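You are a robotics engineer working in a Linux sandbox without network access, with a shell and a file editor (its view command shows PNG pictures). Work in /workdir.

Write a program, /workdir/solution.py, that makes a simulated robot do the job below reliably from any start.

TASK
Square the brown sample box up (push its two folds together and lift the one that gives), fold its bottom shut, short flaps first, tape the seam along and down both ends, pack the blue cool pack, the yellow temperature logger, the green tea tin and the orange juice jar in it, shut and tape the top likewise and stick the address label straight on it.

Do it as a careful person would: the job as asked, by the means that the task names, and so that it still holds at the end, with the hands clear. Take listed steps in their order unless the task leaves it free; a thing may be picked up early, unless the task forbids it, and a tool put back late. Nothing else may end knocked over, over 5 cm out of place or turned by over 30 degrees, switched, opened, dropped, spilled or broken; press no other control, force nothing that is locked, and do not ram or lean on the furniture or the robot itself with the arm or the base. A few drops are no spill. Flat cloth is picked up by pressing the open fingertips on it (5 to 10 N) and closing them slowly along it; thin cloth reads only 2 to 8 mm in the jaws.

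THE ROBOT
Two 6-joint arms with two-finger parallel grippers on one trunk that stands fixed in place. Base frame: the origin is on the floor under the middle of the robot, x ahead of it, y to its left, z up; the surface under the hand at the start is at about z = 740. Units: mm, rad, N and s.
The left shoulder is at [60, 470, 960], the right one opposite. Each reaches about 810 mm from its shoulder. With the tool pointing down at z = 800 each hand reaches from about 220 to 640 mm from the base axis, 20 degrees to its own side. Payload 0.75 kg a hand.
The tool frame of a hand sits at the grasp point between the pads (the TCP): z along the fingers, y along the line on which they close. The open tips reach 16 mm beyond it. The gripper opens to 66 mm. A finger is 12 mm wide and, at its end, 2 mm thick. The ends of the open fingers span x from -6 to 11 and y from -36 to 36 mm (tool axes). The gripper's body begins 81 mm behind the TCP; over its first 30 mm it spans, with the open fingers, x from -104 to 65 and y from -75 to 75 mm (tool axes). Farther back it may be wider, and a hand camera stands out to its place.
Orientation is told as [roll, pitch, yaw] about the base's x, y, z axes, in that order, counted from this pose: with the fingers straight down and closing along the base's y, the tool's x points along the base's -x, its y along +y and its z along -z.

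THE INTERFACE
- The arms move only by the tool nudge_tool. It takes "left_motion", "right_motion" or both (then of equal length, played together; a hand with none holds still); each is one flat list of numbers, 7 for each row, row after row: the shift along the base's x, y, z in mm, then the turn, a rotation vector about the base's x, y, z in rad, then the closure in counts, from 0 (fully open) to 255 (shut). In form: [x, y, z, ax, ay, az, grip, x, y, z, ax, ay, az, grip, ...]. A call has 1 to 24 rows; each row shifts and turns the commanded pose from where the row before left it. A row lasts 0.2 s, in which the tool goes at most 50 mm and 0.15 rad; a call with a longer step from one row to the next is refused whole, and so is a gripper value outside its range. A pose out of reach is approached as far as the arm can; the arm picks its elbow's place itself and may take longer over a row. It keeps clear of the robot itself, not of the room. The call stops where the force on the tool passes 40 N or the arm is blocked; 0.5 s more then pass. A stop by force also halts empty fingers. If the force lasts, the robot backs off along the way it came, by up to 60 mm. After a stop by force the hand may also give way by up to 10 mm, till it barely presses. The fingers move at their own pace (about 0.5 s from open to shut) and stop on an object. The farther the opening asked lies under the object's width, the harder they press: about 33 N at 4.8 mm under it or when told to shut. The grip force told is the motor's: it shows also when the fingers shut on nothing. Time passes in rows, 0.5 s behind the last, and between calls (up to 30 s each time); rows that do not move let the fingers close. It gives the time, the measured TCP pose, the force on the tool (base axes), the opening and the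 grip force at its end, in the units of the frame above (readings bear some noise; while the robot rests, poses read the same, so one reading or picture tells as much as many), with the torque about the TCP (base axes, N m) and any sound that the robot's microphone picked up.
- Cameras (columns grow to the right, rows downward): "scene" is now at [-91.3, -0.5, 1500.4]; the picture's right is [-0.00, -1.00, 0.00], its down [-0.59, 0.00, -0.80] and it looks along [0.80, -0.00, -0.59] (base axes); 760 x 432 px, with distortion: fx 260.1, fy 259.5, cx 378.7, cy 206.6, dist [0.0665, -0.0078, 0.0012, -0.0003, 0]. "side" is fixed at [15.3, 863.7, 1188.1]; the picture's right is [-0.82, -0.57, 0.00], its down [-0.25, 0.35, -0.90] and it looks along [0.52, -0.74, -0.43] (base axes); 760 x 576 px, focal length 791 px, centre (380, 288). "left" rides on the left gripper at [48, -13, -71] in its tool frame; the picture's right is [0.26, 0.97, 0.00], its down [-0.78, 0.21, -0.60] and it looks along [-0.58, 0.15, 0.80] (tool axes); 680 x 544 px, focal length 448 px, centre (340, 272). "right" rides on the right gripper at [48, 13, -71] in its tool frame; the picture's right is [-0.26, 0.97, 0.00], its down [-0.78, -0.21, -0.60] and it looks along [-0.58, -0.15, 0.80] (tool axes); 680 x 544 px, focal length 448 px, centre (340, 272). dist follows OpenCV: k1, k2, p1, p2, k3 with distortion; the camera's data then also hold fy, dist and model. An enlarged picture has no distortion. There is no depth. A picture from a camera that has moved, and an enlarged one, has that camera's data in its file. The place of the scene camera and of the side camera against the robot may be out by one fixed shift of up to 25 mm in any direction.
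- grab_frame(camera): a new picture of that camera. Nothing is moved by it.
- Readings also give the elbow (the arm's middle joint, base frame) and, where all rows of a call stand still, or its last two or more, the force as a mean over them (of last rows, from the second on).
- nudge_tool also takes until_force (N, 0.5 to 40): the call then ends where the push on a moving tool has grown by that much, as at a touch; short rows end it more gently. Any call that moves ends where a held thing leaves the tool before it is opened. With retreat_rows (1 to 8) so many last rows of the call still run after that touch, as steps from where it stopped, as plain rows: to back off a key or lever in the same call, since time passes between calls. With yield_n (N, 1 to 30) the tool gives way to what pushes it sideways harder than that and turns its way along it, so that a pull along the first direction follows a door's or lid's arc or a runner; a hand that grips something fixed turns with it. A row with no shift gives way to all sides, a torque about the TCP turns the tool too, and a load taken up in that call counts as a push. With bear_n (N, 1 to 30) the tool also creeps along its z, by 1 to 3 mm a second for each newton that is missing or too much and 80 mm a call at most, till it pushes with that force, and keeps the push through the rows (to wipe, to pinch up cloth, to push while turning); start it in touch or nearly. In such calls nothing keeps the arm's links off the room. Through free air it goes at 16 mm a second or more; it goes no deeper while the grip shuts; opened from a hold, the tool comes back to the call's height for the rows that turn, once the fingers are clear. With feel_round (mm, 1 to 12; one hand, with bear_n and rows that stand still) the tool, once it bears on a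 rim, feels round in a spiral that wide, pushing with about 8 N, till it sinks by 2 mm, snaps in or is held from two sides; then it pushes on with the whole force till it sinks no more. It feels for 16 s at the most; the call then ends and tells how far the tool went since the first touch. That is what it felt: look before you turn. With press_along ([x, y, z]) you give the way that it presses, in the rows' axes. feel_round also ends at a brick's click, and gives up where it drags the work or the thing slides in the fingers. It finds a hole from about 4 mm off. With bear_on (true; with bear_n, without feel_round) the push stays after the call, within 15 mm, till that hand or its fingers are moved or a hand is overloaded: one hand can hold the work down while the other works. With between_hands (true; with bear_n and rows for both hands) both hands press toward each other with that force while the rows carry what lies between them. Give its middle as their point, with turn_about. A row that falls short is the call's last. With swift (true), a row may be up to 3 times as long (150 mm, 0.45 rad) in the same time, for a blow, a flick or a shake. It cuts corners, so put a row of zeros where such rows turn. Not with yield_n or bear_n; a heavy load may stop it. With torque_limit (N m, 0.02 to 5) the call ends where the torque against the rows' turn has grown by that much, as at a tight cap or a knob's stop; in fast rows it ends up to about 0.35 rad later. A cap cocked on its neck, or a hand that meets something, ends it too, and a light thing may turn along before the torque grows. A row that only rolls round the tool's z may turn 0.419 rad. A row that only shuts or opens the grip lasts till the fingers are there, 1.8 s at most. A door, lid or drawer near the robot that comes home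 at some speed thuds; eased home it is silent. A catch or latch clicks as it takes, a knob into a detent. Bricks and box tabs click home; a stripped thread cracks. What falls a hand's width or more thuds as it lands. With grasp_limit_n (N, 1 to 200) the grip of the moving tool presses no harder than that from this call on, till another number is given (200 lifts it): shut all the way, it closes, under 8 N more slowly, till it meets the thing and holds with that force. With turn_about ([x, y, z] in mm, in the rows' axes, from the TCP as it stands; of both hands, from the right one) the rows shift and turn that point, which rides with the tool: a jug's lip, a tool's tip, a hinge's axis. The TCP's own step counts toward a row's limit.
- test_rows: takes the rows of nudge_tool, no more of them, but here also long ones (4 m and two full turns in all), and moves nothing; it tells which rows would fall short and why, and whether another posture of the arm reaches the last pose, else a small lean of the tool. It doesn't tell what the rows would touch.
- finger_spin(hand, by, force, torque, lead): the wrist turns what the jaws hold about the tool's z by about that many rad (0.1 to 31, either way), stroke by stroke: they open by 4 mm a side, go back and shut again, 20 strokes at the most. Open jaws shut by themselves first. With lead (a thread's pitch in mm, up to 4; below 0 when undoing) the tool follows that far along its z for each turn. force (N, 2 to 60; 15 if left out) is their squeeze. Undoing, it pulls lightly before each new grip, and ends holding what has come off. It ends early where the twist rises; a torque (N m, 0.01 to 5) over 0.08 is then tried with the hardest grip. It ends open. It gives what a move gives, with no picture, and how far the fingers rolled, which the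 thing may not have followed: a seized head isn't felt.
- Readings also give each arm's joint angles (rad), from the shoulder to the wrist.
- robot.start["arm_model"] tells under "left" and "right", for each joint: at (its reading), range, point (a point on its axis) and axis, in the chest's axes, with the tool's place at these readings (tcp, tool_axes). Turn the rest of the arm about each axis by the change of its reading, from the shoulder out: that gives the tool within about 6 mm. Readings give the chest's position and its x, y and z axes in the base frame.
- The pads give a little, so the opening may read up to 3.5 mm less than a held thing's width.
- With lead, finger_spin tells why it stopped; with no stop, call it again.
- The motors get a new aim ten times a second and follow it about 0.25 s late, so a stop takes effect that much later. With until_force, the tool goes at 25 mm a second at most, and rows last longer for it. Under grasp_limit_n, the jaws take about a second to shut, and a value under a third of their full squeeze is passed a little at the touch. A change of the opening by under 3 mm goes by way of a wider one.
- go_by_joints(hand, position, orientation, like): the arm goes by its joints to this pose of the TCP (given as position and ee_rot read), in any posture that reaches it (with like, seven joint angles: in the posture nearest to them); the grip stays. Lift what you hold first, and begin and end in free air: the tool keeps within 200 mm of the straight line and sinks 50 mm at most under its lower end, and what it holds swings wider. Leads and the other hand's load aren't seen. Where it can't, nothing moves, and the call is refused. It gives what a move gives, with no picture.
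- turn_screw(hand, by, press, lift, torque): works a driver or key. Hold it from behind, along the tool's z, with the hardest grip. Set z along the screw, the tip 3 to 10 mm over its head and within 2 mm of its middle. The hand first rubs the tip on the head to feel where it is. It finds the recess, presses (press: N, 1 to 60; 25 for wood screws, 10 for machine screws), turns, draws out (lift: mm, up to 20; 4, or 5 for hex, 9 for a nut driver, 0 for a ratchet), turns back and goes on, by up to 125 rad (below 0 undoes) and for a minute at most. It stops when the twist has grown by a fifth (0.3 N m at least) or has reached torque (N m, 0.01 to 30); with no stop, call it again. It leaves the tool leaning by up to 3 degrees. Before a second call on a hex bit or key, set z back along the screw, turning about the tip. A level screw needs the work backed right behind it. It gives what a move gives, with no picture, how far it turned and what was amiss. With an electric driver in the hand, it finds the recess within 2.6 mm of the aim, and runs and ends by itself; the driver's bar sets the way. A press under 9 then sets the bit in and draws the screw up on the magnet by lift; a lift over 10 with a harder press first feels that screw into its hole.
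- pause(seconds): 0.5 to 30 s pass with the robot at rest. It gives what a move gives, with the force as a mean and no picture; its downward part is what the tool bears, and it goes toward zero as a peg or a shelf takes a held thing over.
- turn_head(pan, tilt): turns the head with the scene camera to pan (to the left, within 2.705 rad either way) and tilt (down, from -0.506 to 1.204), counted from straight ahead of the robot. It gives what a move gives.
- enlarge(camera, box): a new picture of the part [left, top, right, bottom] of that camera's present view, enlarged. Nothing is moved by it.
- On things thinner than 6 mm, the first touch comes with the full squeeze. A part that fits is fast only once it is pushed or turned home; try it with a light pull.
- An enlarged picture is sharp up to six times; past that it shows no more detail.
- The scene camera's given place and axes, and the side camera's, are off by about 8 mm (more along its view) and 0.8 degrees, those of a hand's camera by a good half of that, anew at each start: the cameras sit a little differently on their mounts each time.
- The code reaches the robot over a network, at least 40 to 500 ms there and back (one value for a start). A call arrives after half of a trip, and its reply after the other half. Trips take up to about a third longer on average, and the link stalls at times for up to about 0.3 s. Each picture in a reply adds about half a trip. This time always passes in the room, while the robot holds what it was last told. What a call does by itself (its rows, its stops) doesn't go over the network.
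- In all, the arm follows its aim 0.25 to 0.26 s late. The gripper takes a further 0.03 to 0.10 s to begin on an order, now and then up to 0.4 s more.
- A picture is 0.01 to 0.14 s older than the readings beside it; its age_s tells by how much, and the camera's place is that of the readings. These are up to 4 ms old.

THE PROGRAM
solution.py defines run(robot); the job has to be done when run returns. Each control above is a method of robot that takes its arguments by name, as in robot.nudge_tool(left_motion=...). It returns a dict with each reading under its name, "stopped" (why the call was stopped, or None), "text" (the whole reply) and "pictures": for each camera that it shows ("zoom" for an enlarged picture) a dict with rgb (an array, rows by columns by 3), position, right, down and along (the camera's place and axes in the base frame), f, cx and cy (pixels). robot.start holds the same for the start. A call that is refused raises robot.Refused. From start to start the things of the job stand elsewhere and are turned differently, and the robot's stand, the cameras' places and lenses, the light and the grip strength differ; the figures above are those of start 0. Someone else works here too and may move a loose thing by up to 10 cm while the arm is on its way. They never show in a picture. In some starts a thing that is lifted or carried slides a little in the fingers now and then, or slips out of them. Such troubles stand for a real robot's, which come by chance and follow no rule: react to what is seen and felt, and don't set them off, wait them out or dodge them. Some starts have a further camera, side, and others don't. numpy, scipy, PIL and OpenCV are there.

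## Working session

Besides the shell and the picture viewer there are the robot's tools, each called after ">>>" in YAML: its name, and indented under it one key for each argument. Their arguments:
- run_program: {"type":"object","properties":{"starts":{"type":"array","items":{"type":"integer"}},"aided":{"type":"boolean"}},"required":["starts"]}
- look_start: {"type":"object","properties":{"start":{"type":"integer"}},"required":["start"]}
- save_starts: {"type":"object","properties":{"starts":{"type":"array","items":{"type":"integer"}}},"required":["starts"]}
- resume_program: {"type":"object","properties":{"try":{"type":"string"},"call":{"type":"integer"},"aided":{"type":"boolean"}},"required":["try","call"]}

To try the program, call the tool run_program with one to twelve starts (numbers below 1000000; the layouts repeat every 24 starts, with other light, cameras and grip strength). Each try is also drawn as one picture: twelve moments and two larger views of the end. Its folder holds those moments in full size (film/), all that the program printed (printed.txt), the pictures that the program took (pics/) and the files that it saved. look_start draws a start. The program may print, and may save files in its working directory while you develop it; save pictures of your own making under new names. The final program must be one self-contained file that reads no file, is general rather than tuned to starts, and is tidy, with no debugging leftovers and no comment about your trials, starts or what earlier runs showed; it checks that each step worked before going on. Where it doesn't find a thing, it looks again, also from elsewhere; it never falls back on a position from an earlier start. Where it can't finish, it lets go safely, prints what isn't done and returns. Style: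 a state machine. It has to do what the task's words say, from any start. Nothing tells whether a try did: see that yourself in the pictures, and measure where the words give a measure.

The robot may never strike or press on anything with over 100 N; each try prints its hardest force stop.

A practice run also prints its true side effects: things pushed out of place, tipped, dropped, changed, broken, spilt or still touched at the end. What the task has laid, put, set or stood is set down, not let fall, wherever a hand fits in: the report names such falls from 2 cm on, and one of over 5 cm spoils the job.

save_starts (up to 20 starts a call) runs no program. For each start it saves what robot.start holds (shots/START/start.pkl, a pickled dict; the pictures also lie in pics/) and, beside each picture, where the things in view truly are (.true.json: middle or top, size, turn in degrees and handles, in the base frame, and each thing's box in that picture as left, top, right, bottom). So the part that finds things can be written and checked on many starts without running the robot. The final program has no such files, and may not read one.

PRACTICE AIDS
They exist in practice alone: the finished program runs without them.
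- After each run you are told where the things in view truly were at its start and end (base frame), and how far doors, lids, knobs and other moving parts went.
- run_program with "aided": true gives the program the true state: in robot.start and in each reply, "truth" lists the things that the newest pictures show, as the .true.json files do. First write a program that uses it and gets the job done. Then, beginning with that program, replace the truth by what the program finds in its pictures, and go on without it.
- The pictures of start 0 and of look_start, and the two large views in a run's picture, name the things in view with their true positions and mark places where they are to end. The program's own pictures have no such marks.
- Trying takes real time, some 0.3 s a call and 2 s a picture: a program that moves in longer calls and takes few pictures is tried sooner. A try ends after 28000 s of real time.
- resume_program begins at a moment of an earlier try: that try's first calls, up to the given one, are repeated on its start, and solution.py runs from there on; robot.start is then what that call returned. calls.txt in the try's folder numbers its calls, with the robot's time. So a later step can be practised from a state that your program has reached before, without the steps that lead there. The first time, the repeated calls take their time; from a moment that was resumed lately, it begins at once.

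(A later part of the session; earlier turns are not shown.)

```bash
cd /workdir && wc -l src/*.py dev/job.py && cat src/60_job.py
```

```text
   130 src/10_geometry.py
   396 src/20_arm.py
   164 src/30_vision.py
   144 src/40_calibrate.py
   257 src/50_things.py
   120 src/55_paths.py
   734 src/60_job.py
    72 dev/job.py
  2017 total
# ---------------------------------------------------------------- looking, taking and carrying

class Bench:
    """What is known of the things on the table, and the handling that several steps of the job share."""

    def __init__(self, robot):
        self.rig = Rig(robot)
        self.left, self.right = self.arms = self.rig.arms
        self.box, self.gun, self.label, self.goods = Box(), tape_gun(), Label(), goods()
        self.loose = [*self.goods, self.gun, self.label]
        self.held = None
        self.packed = 0             # so many of the goods are in the box
        self.table_edge = 0.0       # the table reaches at least as near as this

    def neighbours(self, but=None):
        return [block for thing in self.loose if thing is not but and thing.frame is not None for block in thing.blocks()]

    def clearance(self, poses, blocks):
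        """How far a hand at these poses stays from some blocks."""
        centres = np.vstack([place(T, HAND_BALLS[:, :3]) for T in poses])
        radii = np.tile(HAND_BALLS[:, 3], len(poses))
        return min(((block.distance(centres) - radii).min() for block in blocks), default=100.0)

    def masked(self, view, thing):
        """Marks where the other things are in a picture, so that they are not taken for this one."""
        mask = np.zeros(view.rgb.shape[:2], np.uint8)
        for other in (self.box, self.gun, self.goods[-1]):
            if other is not thing and other in (self.box, *self.loose) and other.frame is not None:
                for part in other.parts(other.shape):
                    points = place(inverse(view.pose) @ other.frame, part)
                    if points[:, 2].min() > 20:
                        paint(mask, view.pixels(points), 1)
        view.shaded = cv2.dilate(mask, np.ones((5, 5), np.uint8)) > 0
        return view

    def close_up(self, points, margin=35):
        return self.rig.head_view(np.vstack([points + margin * way for way in (X, Y, -X, -Y)]))

    def search_views(self):
        """Pictures of the table: from the head, again with the hands out of the way, then from the hands."""
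        yield table_view(self.rig)
        self.hands_away()
        yield table_view(self.rig)
        for arm in self.arms:
            for x, y in ((330, 330), (290, 580), (440, 470), (380, 170)):
                self.swing({arm: shift(x, arm.sign * y, 1060) @ DOWN})
                yield self.rig.hand_view(arm)
            self.swing({arm: rest_pose(arm)})

    def glance(self, thing, arm=None):
        """Measures a thing near where it was, with a hand's camera or else the head's; gives whether it is there."""
        if arm and self.accept(thing, thing.track(self.masked(self.rig.hand_view(arm), thing))):
            return True
        return self.accept(thing, thing.track(self.masked(self.close_up(thing.points()), thing)))

    def search(self, thing):
        for view in self.search_views():
            if self.accept(thing, thing.spot(self.masked(view, thing))):
                self.glance(thing)
                return
        raise Trouble("I cannot find the " + thing.name)

    def see(self, thing):
        if thing.frame is None or not self.glance(thing):
            self.search(thing)

    def finds_in_place(self, thing, goals, arm=None):
        """Brings hands to their goals and measures a thing again; gives whether it has stayed where it was."""
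        before = thing.frame
        self.swing(goals)
        if not self.glance(thing, arm):
            self.search(thing)
            self.swing(goals)
        moved = inverse(before) @ thing.frame
        return np.linalg.norm(moved[:3, 3]) + abs(wrap(heading(moved[:, 0]), thing.period)) * thing.period / 360 < 15

    @staticmethod
    def accept(thing, fit):
        agreement, frame, shape = fit
        if agreement > 0.5:
            thing.frame, thing.shape = on_table(*frame[:2, 3], wrap(heading(frame[:, 0]) - 10, thing.period) + 10), shape
        return agreement > 0.5

    def look_from(self, arm, eyes, target):
        """A picture of a place by a hand's camera, from that one of the points which the arm reaches best."""
        paths = [[aim(eye, target - eye, X + Y) @ turn(Z, roll) @ turn(X, -10) @ inverse(arm.mount)]
                 for eye in eyes for roll in range(0, 360, 30)]
        self.swing({arm: max(paths, key=lambda path: arm.ease(path)[0] - 0.05 * path[0][2, 2])})
        return self.rig.hand_view(arm)

    def swing(self, goals):
        self.rig.obstacles = [] if self.box.frame is None else self.box.blocks()
        self.rig.swing(goals)

    def hands_away(self):
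        self.swing({arm: rest_pose(arm) for arm in self.arms})

    def approach(self, path_for, arms=None):
        """Brings hands to the starts of their paths, and lays these out anew from where the box then stands."""
        def paths():
            return {arm: path_for(arm.sign) for arm in arms or self.arms}

        for _ in range(3):
            if self.finds_in_place(self.box, paths()):
                return paths()
        raise Trouble("the box does not stay where I saw it")

    def follow(self, paths, first, last=None, **options):
        self.rig.move({arm: path[first:last] for arm, path in paths.items()}, **options)

    def carry(self, course, station):
        """Takes the box by its end walls between both hands, along a course to a station."""
        def path_for(sign):
            holds = course(self.box, sign, station)
            (first, before), (last, after) = [(B @ shift(0, sign * 22, 0) @ hold, B @ shift(0, sign * 40, 0) @ hold)
                                              for B, hold in (holds[0], holds[-1])]
            return [raised(before, 60), first, *(B @ hold for B, hold in holds), last, raised(after, 60)]

        def inward(i):
            line = unit(place(paths[self.right][i], TIP) - place(paths[self.left][i], TIP))
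            return {arm: arm.sign * 8.5 * line for arm in self.arms}

        self.left.opening = self.right.opening = 24
        paths = self.approach(path_for)
        self.follow(paths, 1, 2, free=True)
        self.rig.settle(*self.arms, within=2.5)
        self.follow(paths, 2, 3, speed=40)
        self.rig.press(inward(2))
        for i in range(3, len(paths[self.left]) - 2):
            if np.linalg.norm(place(self.left.now, TIP) - place(self.right.now, TIP)) < 2 * END - 20:
                raise Trouble("the box is not between my hands")
            self.left.push, self.right.push = inward(i).values()
            self.follow(paths, i, i + 1, speed=80, rest=0)
        self.rig.press({arm: np.zeros(3) for arm in self.arms})
        self.box.frame = station
        self.follow(paths, -2, speed=70)

    def pick(self, arm, thing, seats, grips, width, opening, way_up=straight_up, then=()):
        """Grips a thing on the table. Of the ways it may be seated in the grips, the handiest is taken."""
        def path(frame, seat, grip):
            T = frame @ seat @ grip
            look = arm.within_reach(raised(T @ shift(20, 0, -70), 30))
            return [look, T @ shift(0, 0, -40), T, *way_up(T), *(later @ grip for later in then)]

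        def handiest(frame):
            rated = []
            for seat, (rank, grip) in itertools.product(seats, enumerate(grips)):
                poses = path(frame, seat, grip)
                ease = arm.ease(poses)[0]
                wants = min(300 * (ease - 0.05), 0) + min(self.clearance(poses[1:3], self.neighbours(thing)) - 8, 0)
                rated.append((wants + ease - 100 * (1 - seat[2, 2]) - rank * (thing is self.gun), seat, grip))
            return max(rated, key=lambda option: option[0])

        self.see(thing)
        for _ in range(4):
            for _ in range(2):
                if thing in self.goods[:2] and handiest(thing.frame)[0] < -9:
                    self.draw_aside(arm, thing, lambda frame: handiest(frame)[0])
            _, seat, grip = handiest(thing.frame)
            arm.opening, frame = opening, thing.frame
            if self.finds_in_place(thing, {arm: path(frame, seat, grip)}, arm):
                break
        else:
            raise Trouble("the %s does not stay where I saw it" % thing.name)
        frame = thing.frame @ turn(Z, round(heading((inverse(thing.frame) @ frame)[:, 0]) / thing.period) * thing.period)
        _, before, there = path(frame, seat, grip)[:3]
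        self.rig.move({arm: before}, free=True)
        self.rig.settle(arm, within=2.5)
        self.rig.move({arm: there}, speed=60)
        self.rig.jaws({arm: 0}, 5)
        if abs(arm.width - width) > 5:
            self.rig.jaws({arm: opening})
            raise Trouble("I did not get hold of the " + thing.name)
        miss = step(np.eye(4), inverse(there) @ arm.now) * (1, 0, 1, 0, 1, 0)       # the jaws take up the rest
        self.held = Hold(arm, thing, grip @ stepped(np.eye(4), miss), way_up(there), width)
        thing.way_home = thing.way_home or [T @ inverse(grip) for T in (there, *way_up(there))]
        self.loose.remove(thing)

    def draw_aside(self, arm, thing, merit):
        """Slides a flat thing that is hard to get at to a better place, with the fingertips on top of it."""
        def room_round(way):
            return min(block.distance(thing.points() + way).min() for block in self.neighbours(thing) + self.box.blocks())

        ways = [length * vec(cos(angle), sin(angle), 0) for length in (45, 90) for angle in range(0, 360, 30)]
        ways = [way for way in ways if min(room_round(way / 2), room_round(way)) > min(room_round(0) - 2, 12)
                and (thing.points() + way)[:, 0].min() > self.table_edge]
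        if not ways:
            return
        way = max(ways, key=lambda way: merit(pose(way) @ thing.frame) - np.linalg.norm(way) / 100)
        top = vec(*thing.frame[:2, 3], thing.points()[:, 2].max() + 3)
        outward = unit((top - arm.shoulder) * (1, 1, 0))
        T = tips(pose(top), (0, 0, 0), outward - Z, np.cross(Z, outward))
        arm.opening = 22
        self.swing({arm: [raised(T, 90), T, pose(way) @ T]})
        self.rig.move({arm: T}, speed=70)
        self.rig.press({arm: -4 * Z})
        self.rig.move({arm: pose(way) @ T}, speed=40)
        arm.push = np.zeros(3)
        self.rig.move({arm: raised(arm.goal, 90)})
        thing.frame = pose(way) @ thing.frame
        self.see(thing)

    def lift(self, weight):
        hold = self.held
        balls = [(*place(inverse(hold.grip), part.mean(0)), np.ptp(part, axis=0).max() / 2) for part in hold.thing.solids]
        hold.arm.load, hold.arm.load_balls = (weight, np.mean(balls, axis=0)[:3]), np.array(balls)
        self.rig.move({hold.arm: hold.way_up}, speed=80, rate=25)
        hold.check()

    def see_held(self):
        """Measures how the held thing sits in the fingers, in which it may have slid or swivelled."""
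        hold, arm = self.held, self.held.arm
        hold.check()
        guesses = [arm.now @ turn(Y, swivel) @ inverse(hold.grip) for swivel in (0, -8, -16, -26)]
        view = self.close_up(place(guesses[0], np.vstack(hold.thing.solids)), 70)
        agreement, frame, _ = max((hold.thing.fit([view], guess, IN_HAND) for guess in guesses), key=lambda fit: fit[0])
        if agreement > 0.3:
            hold.grip = inverse(frame) @ arm.now
        return agreement

    def set_down(self, T):
        """Lowers the hand with the held thing to this pose, and lets the thing go."""
        hold, arm = self.held, self.held.arm
        self.rig.move({arm: raised(T, -1.5)}, speed=50, rate=25)
        hold.check()
        self.unload()
        self.rig.jaws({arm: min(arm.width + 14, OPENING)})
        self.rig.move({arm: T @ shift(0, 0, -35)}, speed=60)

    def unload(self):
        self.held = None
        for arm in self.arms:
            arm.load, arm.load_balls, arm.push_point = (0.0, np.zeros(3)), np.zeros((0, 4)), TIP

    def put_back(self):
        """Takes the held thing back the way it came."""
        arm, thing = self.held.arm, self.held.thing
        grip = pose(self.held.grip[:3, 3], self.held.first_grip[:3, :3])
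        way = [pose(5 * unit((arm.shoulder - T[:3, 3]) * (1, 1, 0))) @ T @ grip for T in thing.way_home]
        self.swing({arm: way[::-1]})
        self.rig.move({arm: way[:0:-1]}, speed=80, rate=25)
        self.set_down(way[0])
        thing.frame, thing.way_home = on_table(*thing.way_home[0][:2, 3], heading(thing.way_home[0][:, 0])), None
        self.loose.append(thing)
        self.rig.move({arm: arm.within_reach(raised(way[0] @ shift(0, 0, -70), 30))})

    def mislay(self, thing):
        if thing not in self.loose:
            self.loose.append(thing)

    def station(self, yaw):
        """A place for the upright box that both hands reach and that has room round it."""
        def merit(at):
            free = min((block.distance(vec(*at, TABLE + 10)) for block in self.neighbours()), default=300)
            return min(free, 185) + min(at[0] - self.table_edge - SIDE, 0) - 0.3 * np.linalg.norm(at - best)

        packing = self.box.stage == "top" and self.packed < len(self.goods)
        best = vec(366, 40) if packing else vec(366, -10) if yaw else vec(376, 10)
        return on_table(*max(itertools.product(range(356, 397, 10), range(-50, 51, 10)), key=merit), yaw)

    def bring_box(self, yaw, slack=22):
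        """Sees to it that the upright box stands at its station, turned so far."""
        for _ in range(4):
            self.see(self.box)
            station = self.station(yaw)
            off = inverse(station) @ self.box.frame
            if np.linalg.norm(off[:3, 3]) < slack and abs(heading(off[:, 0])) < 6:
                return
            lag = 0.025 * self.packed                               # the filled box trails the hands
            self.carry(shifting, station @ turn(Z, -lag * heading(off[:, 0])))
        raise Trouble("I cannot bring the box to its place")


class Hold:
    """A thing in a hand: the tool's pose in the thing's frame, and the hand's way up from where it took the thing."""

    def __init__(self, arm, thing, grip, way_up, width):
        self.arm, self.thing, self.way_up, self.width = arm, thing, way_up, width
        self.grip = self.first_grip = grip

    def check(self):
        if self.arm.width < self.width - 8:
            raise Trouble("the %s slipped out of my fingers" % self.thing.name)


# ---------------------------------------------------------------- the job

PACKING = (                     # place across the box, height over its floor, yaw; grip height and lean; width, weight
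    (-5, 0, 90, 21, 20, 54, 1.4), (-5, 24, 90, 20, 20, 40, 0.6), (60, -3, 165, 26, 30, 54, 0.8), (-66, -3, 0, 33, 24, 44, 1.2))
TAPING_COURSE = ((-175, 40, 100), (-160, -42, 120), (-136, -42, 130), (-110, 12, 88), (0, 12, 80), (128, 12, 66), (137, 0, 30), (137, -36, 30))
< truncated lines 301-448 >
...its = self.box, []
        self.hands_away()
        view = self.masked(self.close_up(box.points(), 150), box)
        for box.stage in ("lying", "bottom"):
            box.shape, box.play = vec(88, 0, 0, 0, 0), vec(10 if box.stage == "bottom" else 20, 0, 0, 0, 0)
            fits.append((box.spot(view), box.stage, box.play))
        self.measured("stance", [fit[0][0] for fit in fits])
        fit, box.stage, box.play = max(fits, key=lambda stance: stance[0][0])
        if not self.accept(box, fit):
            self.search(box)
        if box.stage == "bottom":
            return "fold_short_flaps"
        return "stand_up" if box.shape[0] > 73 else "square_up" if box.shape[0] > 20 else "make_room"

    def fold_short_flaps(self):
        """Folds them far past level, so that they lie level once they have sprung back."""
        box = self.box
        self.bring_box(0, 40)
        self.left.opening = self.right.opening = 20
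        paths = self.approach(lambda sign: [raised(on_short_flap(box.centre, sign, -35), 50)]
                              + [on_short_flap(box.centre, sign, angle) for angle in range(-20, 171, 10)])
        self.follow(paths, 1, 2, free=True)
        self.follow(paths, 2, speed=70)
        self.rig.move({arm: path[:11:-1] + [raised(path[10], 100)] for arm, path in paths.items()})
        box.shape[3:], box.play[3:] = 88, 0
        return "fold_long_flaps"

    def fold_long_flaps(self):
        box = self.box
        self.bring_box(TAPING_YAW)
        view = self.masked(self.close_up(box.points(), 60), box)
        self.measured("short flaps", [box.stands_out(view, flap, 0) for flap in (3, 4)])
        self.left.opening = self.right.opening = 0
        angles = np.linspace(box.shape[1:3].min() - 18, 90, 14)
        paths = self.approach(lambda sign: [raised(on_long_flap(box.centre, sign, angles[0] - 20), 60)]
                              + [on_long_flap(box.centre, sign, angle) for angle in angles])
        self.follow(paths, 1, 2, free=True)
        for first, last in ((2, 10), (10, None)):
            self.follow(paths, first, last, speed=60)
            self.measured("long flaps", [arm.trail() for arm in self.arms])
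        self.rig.press({arm: -7 * Z for arm in self.arms})
        self.left.push = self.right.push = np.zeros(3)
        self.rig.move({arm: path[:7:-1] + [raised(path[6], 70)] for arm, path in paths.items()}, speed=70)
        box.shape[1:3], box.play[1:3] = 47, 20
        return "hold_shut"

    def hold_shut(self):
        box, left = self.box, self.left
        left.opening = OPENING
        self.swing({self.right: rest_pose(self.right)})
        paths = self.approach(lambda sign: [astride_seam(box.top, height) for height in (110, 80, 4)], [left])
        self.follow(paths, 1, 2, free=True)
        self.rig.settle(left)
        self.follow(paths, 2, speed=50)
        self.rig.press({left: -14 * Z})
        self.measured("held shut", left.trail())
        box.shape[:], box.play[:] = 90, 0
        self.see(box)
        return "take_gun"

    def take_gun(self):
        course = [gun_at(self.box.top, *stop) for stop in TAPING_COURSE]
        seats = [turn(X, lean, GUN_GRIP[:3, 3]) for lean in range(0, 19, 2)]
        self.pick(self.right, self.gun, seats, [GUN_GRIP @ turn(Y, tilt) for tilt in (0, 5, 10)], 22, 50, on_edge, course)
        self.lift(4.3)
        self.right.load_balls = np.vstack([self.right.load_balls, (*place(inverse(self.held.grip), ROLLER - 15 * X), 35)])
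        return "tape"

    def roller(self):
        """Where the gun's roller is: along the seam and over it."""
        return place(inverse(self.box.top) @ self.right.now @ inverse(self.held.grip), ROLLER)[::2]

    def roll(self, *stops, push=(0, 0), **options):
        """Leads the roller through stops (along the seam, over it, the handle's slope), pushing along and up."""
        self.right.push = self.box.top[:3, ::2] @ push
        self.rig.move({self.right: [gun_at(self.box.top, *stop) @ self.held.grip for stop in stops]}, **options)
        self.held.check()
        if self.right.width > self.held.width + 5.5:
            raise Trouble("the tape gun is caught and pries my fingers open")

    def roll_on(self, stop, axis, mark, **options):
        """Leads the roller to a stop and on along an axis, till it has got to a mark in spite of the tape's drag."""
        stop, way = np.array(stop, float), (1, -1)[axis]
        for _ in range(5):
            self.roll(stop, speed=40, **options)
            short = way * (mark - self.roller()[axis])
            if short < 0:
                return stop
            stop[axis] += way * (short + 2)
        raise Trouble("the tape gun is caught")

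    def tape(self):
        box, rig, left, right = self.box, self.rig, self.left, self.right
        self.swing({right: [gun_at(box.top, *stop) @ self.held.grip for stop in TAPING_COURSE]})
        self.see_held()
        right.push_point = place(inverse(self.held.grip), ROLLER)
        self.roll((-160, -42, 120), free=True)
        rig.settle(right, within=2.5)
        self.roll((-OFF_END, -42, 130), speed=40)
        rig.heard.clear()
        for force in (6, 7.5, 9):
            rig.press({right: force * box.top[:3, 0]})
            if any("rip" in sound for sound in rig.heard):              # the tape has taken
                break
        rig.press({right: (force + 3) * box.top[:3, 0]})
        self.roll((-OFF_END, 10, 125), push=(force + 3, 0), speed=35)
        self.roll((-OFF_END, 24, 105), speed=40)
        along = self.roll_on((-103, 24, 88), 0, -109)[0]
        self.roll((along, 12, 85), push=(0, -5), speed=30)
        self.roll((-70, 12, 85), push=(1, -5), speed=50)
        self.roll((-15, 12, 80), push=(1, -5), speed=50)
        self.held.grip = shift(14 - self.roller()[1], 0, 0) @ self.held.grip    # the box's top tells where the roller is
        left.push = np.zeros(3)
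        rig.move({left: [raised(left.goal, 40), shift(0, 80, 110) @ left.goal]}, speed=80)
        self.swing({left: [beside_seam(box.top, height) for height in (50, 0)]})
        rig.move({left: beside_seam(box.top, 4)}, speed=50)
        rig.press({left: -12 * Z})
        self.roll_on((128, 12, 66), 0, 122, push=(0, -5))
        self.roll((OFF_END + 5, 12, 35), free=True)
        height = self.roll_on((OFF_END + 5, -6, 30), 1, -3, free=True)[1]
        self.roll((OFF_END - 3, height, 30), speed=30)
        rig.press({right: -7.5 * box.top[:3, 0]})
        self.roll((OFF_END - 3, height - 30, 30), push=(-7.5, 0), speed=30)
        self.roll((OFF_END - 3, height - 30, 58), push=(-4, 0))
        self.roll((OFF_END + 25, -25, 58), (175, 60, 65), (150, 100, 75), speed=70)
        left.push = np.zeros(3)
        rig.move({left: shift(0, 40, 90) @ left.goal})
        return "return_gun"

    def return_gun(self):
        self.put_back()
        return "check_tape"

    def check_tape(self):
        self.hands_away()
        self.see(self.box)
        top, view = self.box.top, self.close_up(self.box.points())
        near_wall, far_wall = (top @ turn(Z, angle) @ shift(END, 0, 0) @ turn(Y, 90) for angle in (0, 180))
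        eyes = place(top, [(-270, 130, 100), (-230, 150, 100), (-260, 70, 120)])
        behind = self.look_from(self.right, eyes, place(far_wall, 25 * X))
        self.measured("tape", np.r_[tape_contrast(behind, far_wall, (52, 32, 13)), tape_contrast(view, top, range(-110, 111, 20)),
                                    tape_contrast(view, near_wall, (13, 32, 52))] * 10)
        return "turn_over" if self.box.stage == "bottom" else "stick_label"

    def turn_over(self):
        self.bring_box(0)
        self.carry(turning_over, self.station(0))
        self.box.stage, self.box.shape, self.box.play = "top", vec(90, 0, 0, 0, 0), vec(4, 5, 5, 5, 5)
        self.see(self.box)
        return "spread_flaps"

    def spread_flaps(self):
        """Bends the long flaps outward to let the hand in."""
        box = self.box
        self.bring_box(0, 60)
        self.left.opening = self.right.opening = 0
        paths = self.approach(lambda sign: [raised(inside_long_flap(box.centre, sign, 10), 70)]
                              + [inside_long_flap(box.centre, sign, angle) for angle in range(10, -81, -10)])
        self.follow(paths, 1, 2, free=True)
        self.follow(paths, 2, speed=60)
        self.rig.move({arm: path[:2:-1] + path[:1] for arm, path in paths.items()}, speed=90)
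        box.shape[1:3], box.play[1:3] = -30, 20
        self.hands_away()
        self.see(box)
        return "pack" if box.stage == "top" and self.packed < len(self.goods) else "fold_short_flaps"

    def pack(self):
        box, left = self.box, self.left
        thing, (across, height, yaw, *how, width, weight) = self.goods[self.packed], PACKING[self.packed]

        def spot(over=0.0, spread=1.0):
            return box.centre @ shift(across * spread, 0, FLOOR + height + over) @ turn(Z, yaw)

        def sinks(over, spread):
            self.rig.move({left: spot(over, spread) @ grip}, speed=50)
            return left.now[2, 3] < left.goal[2, 3] + 8

        if left.ease([spot(over) @ item_grip(*how) for over in (130, -5)])[0] < 0.1:
            self.bring_box(0, 15)
            self.hands_away()
        self.pick(left, thing, [turn(Z, angle) for angle in range(0, 360, thing.period)], [item_grip(*how)], width, OPENING)
        self.lift(weight)
        grip = self.held.grip
        self.approach(lambda sign: [shift(0, 70, 0) @ spot(195 - height) @ grip, spot() @ grip], [left])
        above = spot(75, 0.85) @ grip
        self.rig.move({left: [shift(0, 15, 55) @ above, above]}, free=True)
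        self.rig.settle(left)
        for spread in (1, 1.08, 1.16):
            self.rig.move({left: [raised(left.goal, max(spot(55)[2, 3] - (left.goal @ inverse(grip))[2, 3], 0)), spot(55, spread) @ grip]}, speed=50)
            if sinks(28, spread) and sinks(10, spread):
                break
        else:
            raise Trouble("the %s does not go down into the box" % thing.name)
        self.set_down(spot(0, spread) @ grip)
        self.rig.move({left: [shift(0, 15, 100) @ left.goal, shift(0, 70, 180) @ left.goal]})
        return "check_packed"

    def check_packed(self):
        thing, centre = self.goods[self.packed], self.box.centre
        view = self.look_from(self.left, place(centre, [(0, y, 300) for y in (30, 70)]), place(centre, FLOOR * Z))
        seen = view.plan(centre, 80, 110, 1, colour_mask(view, thing.colours[-1])).sum()
        self.measured("in box", seen)
        if seen < 300:
            self.mislay(thing)
            raise Trouble("the %s is not in the box" % thing.name)
        self.loose = [other for other in self.loose if other is not thing]
        self.packed += 1
        return "pack" if self.packed < len(self.goods) else "fold_short_flaps"

    def stick_label(self):
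        box, rig, left, right = self.box, self.rig, self.left, self.right

        def spot():
            return box.centre @ LABEL_PLACE @ shift(0, 6, 0)          # it lands a little short

        def pad(x, y, height):
            return tips(spot(), (x, y, height), (0, -cos(50), -sin(50)), X)

        self.pick(right, self.label, [np.eye(4)], [label_grip(bearing) for bearing in (45, 60, 75, 90)], 0, 44,
                  then=[raised(spot(), over - LABEL_HEIGHT) for over in (110, 0)])
        grip = shift(0, 0, -LABEL_HEIGHT) @ self.held.grip
        rig.move({right: [self.label.frame @ shift(-back, 0, LABEL_HEIGHT + up) @ grip for back, up in ((15, 15), (30, 130))]}, speed=50)
        rig.hand_view(right)
        left.opening = 50
        self.approach(lambda sign: [pad(20, 60, 120), pad(20, 5, 0)] if sign > 0 else [raised(spot(), over) @ grip for over in (110, 0)])
        rig.move({right: raised(spot(), 90) @ grip}, free=True)
        rig.settle(right)
        rig.move({right: raised(spot(), 4) @ grip}, speed=40)
        for _ in range(3):                          # only its far corner sticks so far, so it can still be turned
            agreement, skew, frame = self.see_label(5)
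            if agreement > 0.4 and abs(skew) > 1.2:
                rig.move({right: turn(Z, -skew, place(frame, (57, 38, 0))) @ right.goal}, speed=20)
        rig.move({left: [pad(20, 5, 30), pad(20, 5, 4)]}, speed=70)
        rig.press({left: -10 * Z})
        rig.jaws({right: 10}, 5)
        self.unload()
        rig.move({right: pose(-55 * unit(right.goal[:3, 2] * (1, 1, 0))) @ right.goal}, speed=30)
        rig.move({right: raised(right.goal, 90)})
        self.swing({right: rest_pose(right)})
        for x, y in ((-20, -22), (-20, 22), (20, 22), (20, -22)):
            left.push = np.zeros(3)
            rig.move({left: [raised(left.goal, 25), pad(x, y, 25), pad(x, y, 4)]}, speed=70)
            rig.press({left: -7 * Z})
        left.push = np.zeros(3)
        rig.move({left: raised(left.goal, 80)})
        return "check_label"

    def check_label(self):
        self.hands_away()
        self.see(self.box)
        self.see_label()
        return "done"

    def see_label(self, height=0.0):
        """The label on the box: how well it is seen, by how many degrees it is askew, and its frame."""
        guess = self.box.centre @ LABEL_PLACE @ shift(0, 0, height - LABEL_HEIGHT)
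        agreement, frame, _ = self.label.fit([self.close_up(self.box.points(), 0)], guess)
        self.measured("label", (agreement, *place(inverse(guess), frame[:3, 3]), heading((inverse(guess) @ frame)[:, 0])))
        return agreement, heading((inverse(guess) @ frame)[:, 0]), frame

    def let_go(self):
        """Eases the hands off what they touch, puts back what is held and takes them out of the way."""
        for arm in self.arms[::-1]:
            back, arm.push = pose(-2 * arm.push) @ arm.goal, np.zeros(3)
            with suppress(Trouble):
                self.rig.move({arm: [back, arm.within_reach(raised(back, np.clip(1040 - back[2, 3], 70, 170)))]}, speed=70)
        if self.held:
            thing = self.held.thing
            try:
                self.held.check()
                self.put_back()
            except Trouble:
                self.unload()
                self.mislay(thing)
        with suppress(Trouble):
            self.hands_away()

    def advance(self):
        """Runs the present state. After trouble the job is taken up again, if need be from an earlier state."""
        try:
            self.state = getattr(self, self.state)()
        except Trouble as trouble:
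            print("Trouble in %s: %s" % (self.state, trouble))
            self.let_go()
            step_of_job = (self.state, self.box.stage, self.packed)
            self.troubles[step_of_job] += 1
            self.state = FALLBACK.get(self.state, self.state) if self.troubles[step_of_job] < 4 else "give_up"

    def give_up(self):
        print("Not done")
        return "done"


def run(robot):
    job = Job(robot)
    while job.state != "done":
        job.advance()
```

```bash
cd /workdir && cat dev/job.py && cat b && cat ed.py
```

```text
Job.measured=lambda s,k,v:note('  M',s.rig.n,k,np.round(v,2).tolist() if k!='tape' else np.round(v).astype(int))
MAXT=2; STOP=None; FITS=[]
def name_of(t): return next((n for n in TRUTH if n.endswith(t.name)),None)
def flaps(): return ' '.join(f"{''.join(w[0] for w in n.split())}={t['now']:.0f}" for n,t in sorted(TRUTH.items()) if 'now' in t and (abs(t['now'])>.5))
def vs_truth(job,t,frame):
    if 'gauge' not in STATE or not TRUTH: return ''
    g=STATE['gauge']
    if t is job.box:
        I=inverse(t.centre)@g
        return ' '.join(f"{n[0]}{n[1]}{place(I,TRUTH[n]['centre'])}" for n in('brown sample box','back wall','left wall','right wall') if n in TRUTH)+' '+flaps()
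    n=name_of(t)
    if not n: return 'no truth'
    x=TRUTH[n]; c=place(inverse(frame)@g,x['centre'])
    if t is job.gun: return f"true off {c-(ROLL+(-36.8,-10,-1))} {place(inverse(frame)@g,x['handles'][0])-ROLL-(-130.6,-26.6,-1)} tilt {x['tilt']}"
    return f"true off {c} yaw {wrap(x['yaw']+heading(g[:,0])-heading(frame[:,0]),90):.1f} tilt {x['tilt']}"
_fit=Thing.fit
def _f(s,views,guess,*a,**k):
    if DRY: return 1.,guess,s.shape
    r=_fit(s,views,guess,*a,**k)
    if not k or 'dice' in k and r[0]>s.last: s.last=r[0]; FITS.append(dict(n=STATE['rig'].n,state=STATE['state'],name=s.name,views=[getattr(v,'tag',None) for v in views],shaded=[np.packbits(v.shaded) for v in views],guess=guess,args=a,shape=s.shape.copy(),play=s.play.copy(),stage=getattr(s,"stage",None),r=copy.deepcopy(r),gauge=STATE.get('gauge')))
    return r
Thing.fit=_f; Thing.last=0
_keep=keep
def keep(view,tag): _keep(view,tag); view.tag=tag
_see,_held,_roll,_cal=Bench.glance,Bench.see_held,Job.roll,calibrate
def _s(s,t,arm=None,**k):
    d=_see(s,t,arm,**k); note(' ',s.rig.n,'see',t.name,'q %.2f %s'%(t.last,'' if d else 'LOST'),t.frame[:2,3],'%.1f'%heading(t.frame[:,0]),t.shape if len(t.shape) else '',vs_truth(s,t,t.frame)); return d
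def _h(s):
    g=s.held.grip; r=_held(s); h=s.held; note(' ',s.rig.n,'held',h.thing.name,'q %.2f'%r,six(g@inverse(h.grip)),'w',h.arm.width,vs_truth(s,h.thing,h.arm.now@inverse(h.grip))); return r
def _r(s,*a,**k): _roll(s,*a,**k); note('   ',s.rig.n,'roll',np.array(a[-1]),k.get('push',''),'->',place(inverse(s.box.top)@s.right.now@inverse(s.held.grip),ROLLER),'w',s.right.width,'q4 %.2f'%s.right.joints[4])
_press=Rig.press
def _pr(s,f):
    _press(s,f); note('   ',s.n,'press',*[f"{a.side[0]} {np.linalg.norm(a.push):.0f}N off {place(a.now,a.push_point)-place(a.goal,a.push_point)} F {a.force}" for a in f])
Bench.glance,Bench.see_held,Job.roll,Rig.press=_s,_h,_r,_pr
_reach=Arm.reach
def _re(s,poses,near):
    try: return _reach(s,poses,near)
    except Trouble:
        t=s.track(poses,near); m=np.minimum(t-JOINT_LOW,JOINT_HIGH-t)+SHORTFALL; i,j=np.unravel_index(m.argmin(),m.shape); b=STATE['box'].frame
        print('  q%d=%.2f at %d/%d'%(j,t[i,j],i,len(t)),'/'.join(f.name for f in traceback.extract_stack()[-6:-1]),b is not None and np.r_[b[:2,3],heading(b[:,0])].round()); raise
Arm.reach=_re
def six(T): return np.r_[T[:3,3],np.degrees(rotvec_of(T[:3,:3]))]
def make_job(rig):
    job=Job(rig.robot if rig.robot.start['time_s']==0 else type('R',(),dict(start=pickle.load(open('/workdir/shots/3/start.pkl','rb')))))
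    Thing.way_home=None
    if 'loose' in STATE: STATE.setdefault('packed',sum(t not in STATE['loose'] for t in STATE['goods']))
    for k,v in job.__dict__.items(): STATE.setdefault(k,v)
    STATE.update(rig=rig,left=rig.left,right=rig.right,arms=rig.arms); job.__dict__=STATE; return job
def dry_world(job):
    def spot(s,view):
        n=name_of(s)
        if s is job.box: return .9+.1*(s.stage=='bottom'),s.frame,s.shape
        if n is None: return 1.,job.box.frame@shift(0,-420,0),s.shape
        x=TRUTH[n]; F=on_table(*x['centre'][:2],x['yaw']+90*(s is job.label)); return 1.,F@shift(-44,-15.6,0) if s is job.gun else F,s.shape
    c=Bench.carry; dice=np.random.default_rng()
    def carry(s,*a): c(s,*a); s.box.frame=s.box.frame@twist(dice.uniform(-1,1,6)*(9,9,0,0,0,3.5))@turn(Z,-1.2*s.packed*(a[1][1,0]>.5))
    Bench.carry=carry; Box.spot=Thing.spot=spot; j=Rig.jaws; p=Bench.pick
    def pick(s,arm,t,seats,grips,width,*a,**k): s.rig.robot.floor={arm.side:width}; return p(s,arm,t,seats,grips,width,*a,**k)
    Bench.pick=pick; View.plan_=View.plan; View.plan=lambda s,f,*a: np.ones((40,40)) if a[:2]==(80,110) else s.plan_(f,*a)
def start_hook(job): pass
def main(rig,S,tag):
    job=make_job(rig); T0=dict(TRUTH)
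    if DRY: dry_world(job)
    start_hook(job)
    try:
        while job.state not in('done',STOP):
            note('==',job.state,job.box.stage,'call',rig.n,'t',round(rig.t),'cpu %.0f'%time.process_time()); old=job.state
            job.advance()
            if sum(job.troubles.values())>MAXT*(not DRY): print('EXC too many troubles'); break
            if old=='survey' and 'left wall' in T0: STATE['gauge']=job.box.frame@shift(0,35,0)@inverse(on_table(*T0['left wall']['centre'][:2],T0['inside']['yaw']+90)); note('gauge',six(STATE['gauge']))
            rig.call('pause',seconds=0.5); _snap(rig)
    finally: print('ended in',job.state,job.box.stage,'call',rig.n); pickle.dump(FITS,open('fits.pkl','wb'))
#!/bin/bash
# b [experiment.py] : build solution.py (final form without argument) and dev/lib.py
cd /workdir
python3 - "$@" <<'P'
import sys,glob
src='\n\n\n'.join(open(f).read().strip('\n') for f in sorted(glob.glob('src/*.py')))+'\n'
open('dev/lib.py','w').write(src+open('dev/off.py').read())
if len(sys.argv)>1: src+=open('dev/tail.py').read()+''.join(open(f).read() for f in sys.argv[1:])
compile(src,'solution.py','exec'); open('solution.py','w').write(src)
P
def sub(f,*pairs):
    f=[g for g in __import__('glob').glob('/workdir/src/*.py') if g.split('/')[-1].startswith(str(f))][0] if isinstance(f,int) else '/workdir/'+f
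    s=open(f).read()
    for a,b in zip(pairs[::2],pairs[1::2]):
        assert s.count(a)==1,(s.count(a),a)
        s=s.replace(a,b)
    open(f,'w').write(s)
def redef(f,name,text):
    """replace def/class `name` (top level or method) by text"""
    import re,glob
    f=[g for g in glob.glob('/workdir/src/*.py') if g.split('/')[-1].startswith(str(f))][0]; s=open(f).read()
    m=list(re.finditer(r'^( *)(def|class) %s\b.*\n(?:(?:\1 +.*)?\n)*'%name,s,re.M)); assert len(m)==1,(name,len(m)); m=m[0]
    body=m.group(0); tail=body[len(body.rstrip('\n')):]
    open(f,'w').write(s[:m.start()]+(text.strip('\n')+tail if text else '')+s[m.end():])
```

```bash
cd /workdir && sed -n 298,452p src/60_job.py
```

```text
    """The state machine: each state is a method that gives the name of the next."""

    def __init__(self, robot):
        super().__init__(robot)
        self.state = "survey"
        self.troubles = Counter()
        self.site = None            # where the box is to lie once it is square

    def survey(self):
        self.hands_away()
        self.rig.face_table()
        flat = next((flat for flat in map(spot_flat_box, self.search_views()) if flat is not None), None)
        if flat is None:
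            raise Trouble("I cannot find the flat box")
        self.box.frame = calibrate(self.rig, flat) @ shift(0, WIDTH / 2, 0)
        view = table_view(self.rig)
        for thing in self.loose[::-1]:
            if not self.accept(thing, thing.spot(self.masked(view, thing))):
                self.see(thing)
        self.table_edge = min(self.box.points()[:, 0].min() + 15, *(thing.points()[:, 0].min() for thing in self.loose))
        return "make_room"

    def squaring_merit(self, frame):
        """How well both hands get at the flat box if it lies in this frame."""
        box = Box()
        box.frame, box.shape = frame @ shift(0, -SLIDE, 0), vec(86, 0, 0, 0, 0)
        merits = [2 * (19 - abs(heading(frame[:, 0])))]
        for arm in self.arms:
            poses = [on_fold(frame, arm.sign, 2, 5), on_fold(frame, arm.sign, 42), on_fold(box.frame, arm.sign, 90)]
            poses += [raised(poses[0], 100), raised(box.centre @ shift(0, arm.sign * 40, 0) @ on_end(arm.sign, 0, 90, 28), 80)]
            poses += [on_fold(box.frame, -1, angle) for angle in (108, 132) if arm is self.right]
            merits += [self.clearance(poses, self.neighbours()) - 3, 2 * (self.clearance(poses, [BASE_PLATE]) - 8),
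                       poses[0][0, 3] - self.table_edge - 60,
                       min(590 - np.linalg.norm(place(T, -HAND * Z) - arm.shoulder) for T in poses)]
        return np.minimum(merits, 0).sum()

    def make_room(self):
        """Slides the flat box to where there is room for the fingers beside its folds."""
        def room_round(frame):
            return min(block.distance(place(frame, outline)).min() for block in self.neighbours())

        self.box.shape[0], self.box.play[0] = 2, 0
        self.see(self.box)
        start, outline = self.box.frame, flat_box_edges(False).points[::3] - WIDTH / 2 * Y
        middle, yaw = place(start, (0, -WIDTH / 2, 0)), heading(start[:, 0])
        least, best = min(room_round(start) - 2, 5), (self.squaring_merit(start) + 3, None)
        for x, y, angle in itertools.product(range(-120, 61, 20), range(-50, 51, 10), (0, -yaw / 3, -yaw * 2 / 3, -6, 6)):
            effort, frame = 0.03 * np.hypot(x, y) + 0.1 * abs(angle), shift(x, y, 0) @ turn(Z, angle, middle) @ start
            if -effort > best[0] and place(frame, outline)[:, 0].min() > min(190, self.table_edge - 20) and min(map(room_round, between(start, frame, 3))) > least:
                best = max(best, (self.squaring_merit(frame) - effort, frame), key=lambda pair: pair[0])
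        if best[1] is not None:
            self.left.opening = self.right.opening = 50
            paths = self.approach(lambda sign: [on_flat_box(self.box.frame, sign, 100), on_flat_box(self.box.frame, sign),
                                                on_flat_box(best[1], sign), on_flat_box(best[1], sign, 100)])
            self.follow(paths, 1, 2, speed=80)
            self.rig.press({arm: -4 * Z for arm in self.arms})
            self.follow(paths, 2, 3, speed=50, rate=15)
            self.rig.press({arm: np.zeros(3) for arm in self.arms})
            self.follow(paths, 3)
            self.box.frame = best[1]
            self.see(self.box)
        self.site = self.box.frame @ shift(0, -SLIDE, 0)
        return "square_up"

    def open_corners(self, angle, force, down, speed, over=0.0, slide=0.0):
        """Lifts the right fold till the corners stand at this angle, while both hands push the folds together."""
        box, along = self.box, self.box.frame[:3, 1]
        self.left.push = -force * along - down * Z
        self.right.push = force * along - min(angle / 10, 3) * Z
        count = int(abs(angle - box.shape[0]) / 3) + 1
        stops = [(box.frame @ shift(0, -way, 0), corner) for way, corner in np.linspace((0, box.shape[0]), (slide, angle), count + 1)[1:]]
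        self.rig.move({arm: [raised(on_fold(frame, arm.sign, corner), over * (arm is self.right)) for frame, corner in stops]
                       for arm in self.arms}, speed=speed)
        box.frame, box.shape[0] = stops[-1]

    def take_folds(self, over=0.0):
        """Sets the fingertips against both folds of the lying box, the right one so much higher."""
        box = self.box
        back = 5 + box.shape[0] / 6
        paths = self.approach(lambda sign: [raised(on_fold(box.frame, sign, box.shape[0], back), height) for height in (100, 14, 0)])
        self.follow(paths, 1, 2, speed=70, free=True)
        self.rig.settle(*self.arms, within=2.5)
        self.left.push = -3 * Z
        self.rig.move({arm: raised(path[2], over * (arm is self.right)) for arm, path in paths.items()}, speed=30)
        box.frame = box.frame @ shift(0, back, 0)
        self.rig.move({self.right: raised(on_fold(box.frame, -1, box.shape[0], -2), over)}, speed=30)
        return paths

    def open_flat_box(self):
        """Squeezes the flat box and lifts its right fold, till that gives."""
        def span():
            return np.linalg.norm(place(left.now, TIP) - place(right.now, (4, -33, 8)))

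        box, left, right = self.box, self.left, self.right
        for over in (0, 0, 8, 0, 6, 0, 10, 0):        # pushing level with the fold loosens a box that stays flat
            paths = self.take_folds(over)
            self.rig.press({left: -19 * box.frame[:3, 1] - 4 * Z, right: 20 * box.frame[:3, 1] - 1.5 * Z})
            flat = span()
            self.open_corners(12, 20, 4, 15, over)
            self.open_corners(30, 12, 2, 25, over)
            if span() < flat - 4 and not over:
                return
            self.open_corners(2, 3, 2, 40, over)
            left.push = right.push = np.zeros(3)
            self.rig.move({arm: path[::-1] for arm, path in paths.items()}, speed=70)
        raise Trouble("the box stays flat")

    def square_up(self):
        box, rig, left, right = self.box, self.rig, self.left, self.right
        left.opening = right.opening = OPENING
        if box.shape[0] < 20:
            box.shape[0] = 2
            self.open_flat_box()
        else:
            self.take_folds()
        box.play[0] = 20
        self.open_corners(max(45, box.shape[0]), 4, 0, 50)
        self.open_corners(95, 2.5, 0, 50, slide=max(place(inverse(self.site), box.frame[:3, 3])[1], 0))
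        right.push = -3 * Z
        rig.move({right: raised(right.goal, -5)}, rest=2)
        left.push = np.zeros(3)
        rig.move({left: [pose(box.frame[:3, 1:3] @ way) @ left.goal for way in ((25, 25), (100, 100), (180, 160))]}, speed=80)
        rig.move({right: [on_fold(box.frame, -1, angle) for angle in range(104, 137, 4)]}, speed=60)
        rig.call("pause", seconds=6.5)              # held past square, the creases take a set
        right.push = np.zeros(3)
        rig.move({right: [on_right_wall(box.frame, angle) for angle in range(130, 75, -3)]}, speed=45)
        rig.move({right: [raised(on_right_wall(box.frame @ shift(0, -25, 0), 76), height) for height in (10, 70)]})
        box.shape[0] = 88
        self.see(box)
        if box.shape[0] < 73:
            raise Trouble("the box sprang back to %.0f degrees" % box.shape[0])
        return "stand_up"

    def stand_up(self):
        self.carry(standing_up, self.station(0))
        self.box.stage, self.box.shape, self.box.play = "bottom", vec(88, 0, 0, 0, 0), vec(10, 0, 0, 0, 0)
        return "check_stance"

    def check_stance(self):
        """Sees whether the open box lies flat, lies square or stands, and goes on from there."""
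        box, fits = self.box, []
        self.hands_away()
        view = self.masked(self.close_up(box.points(), 150), box)
        for box.stage in ("lying", "bottom"):
            box.shape, box.play = vec(88, 0, 0, 0, 0), vec(10 if box.stage == "bottom" else 20, 0, 0, 0, 0)
            fits.append((box.spot(view), box.stage, box.play))
        self.measured("stance", [fit[0][0] for fit in fits])
        fit, box.stage, box.play = max(fits, key=lambda stance: stance[0][0])
        if not self.accept(box, fit):
            self.search(box)
        if box.stage == "bottom":
            return "fold_short_flaps"
        return "stand_up" if box.shape[0] > 73 else "square_up" if box.shape[0] > 20 else "make_room"

    def fold_short_flaps(self):
```

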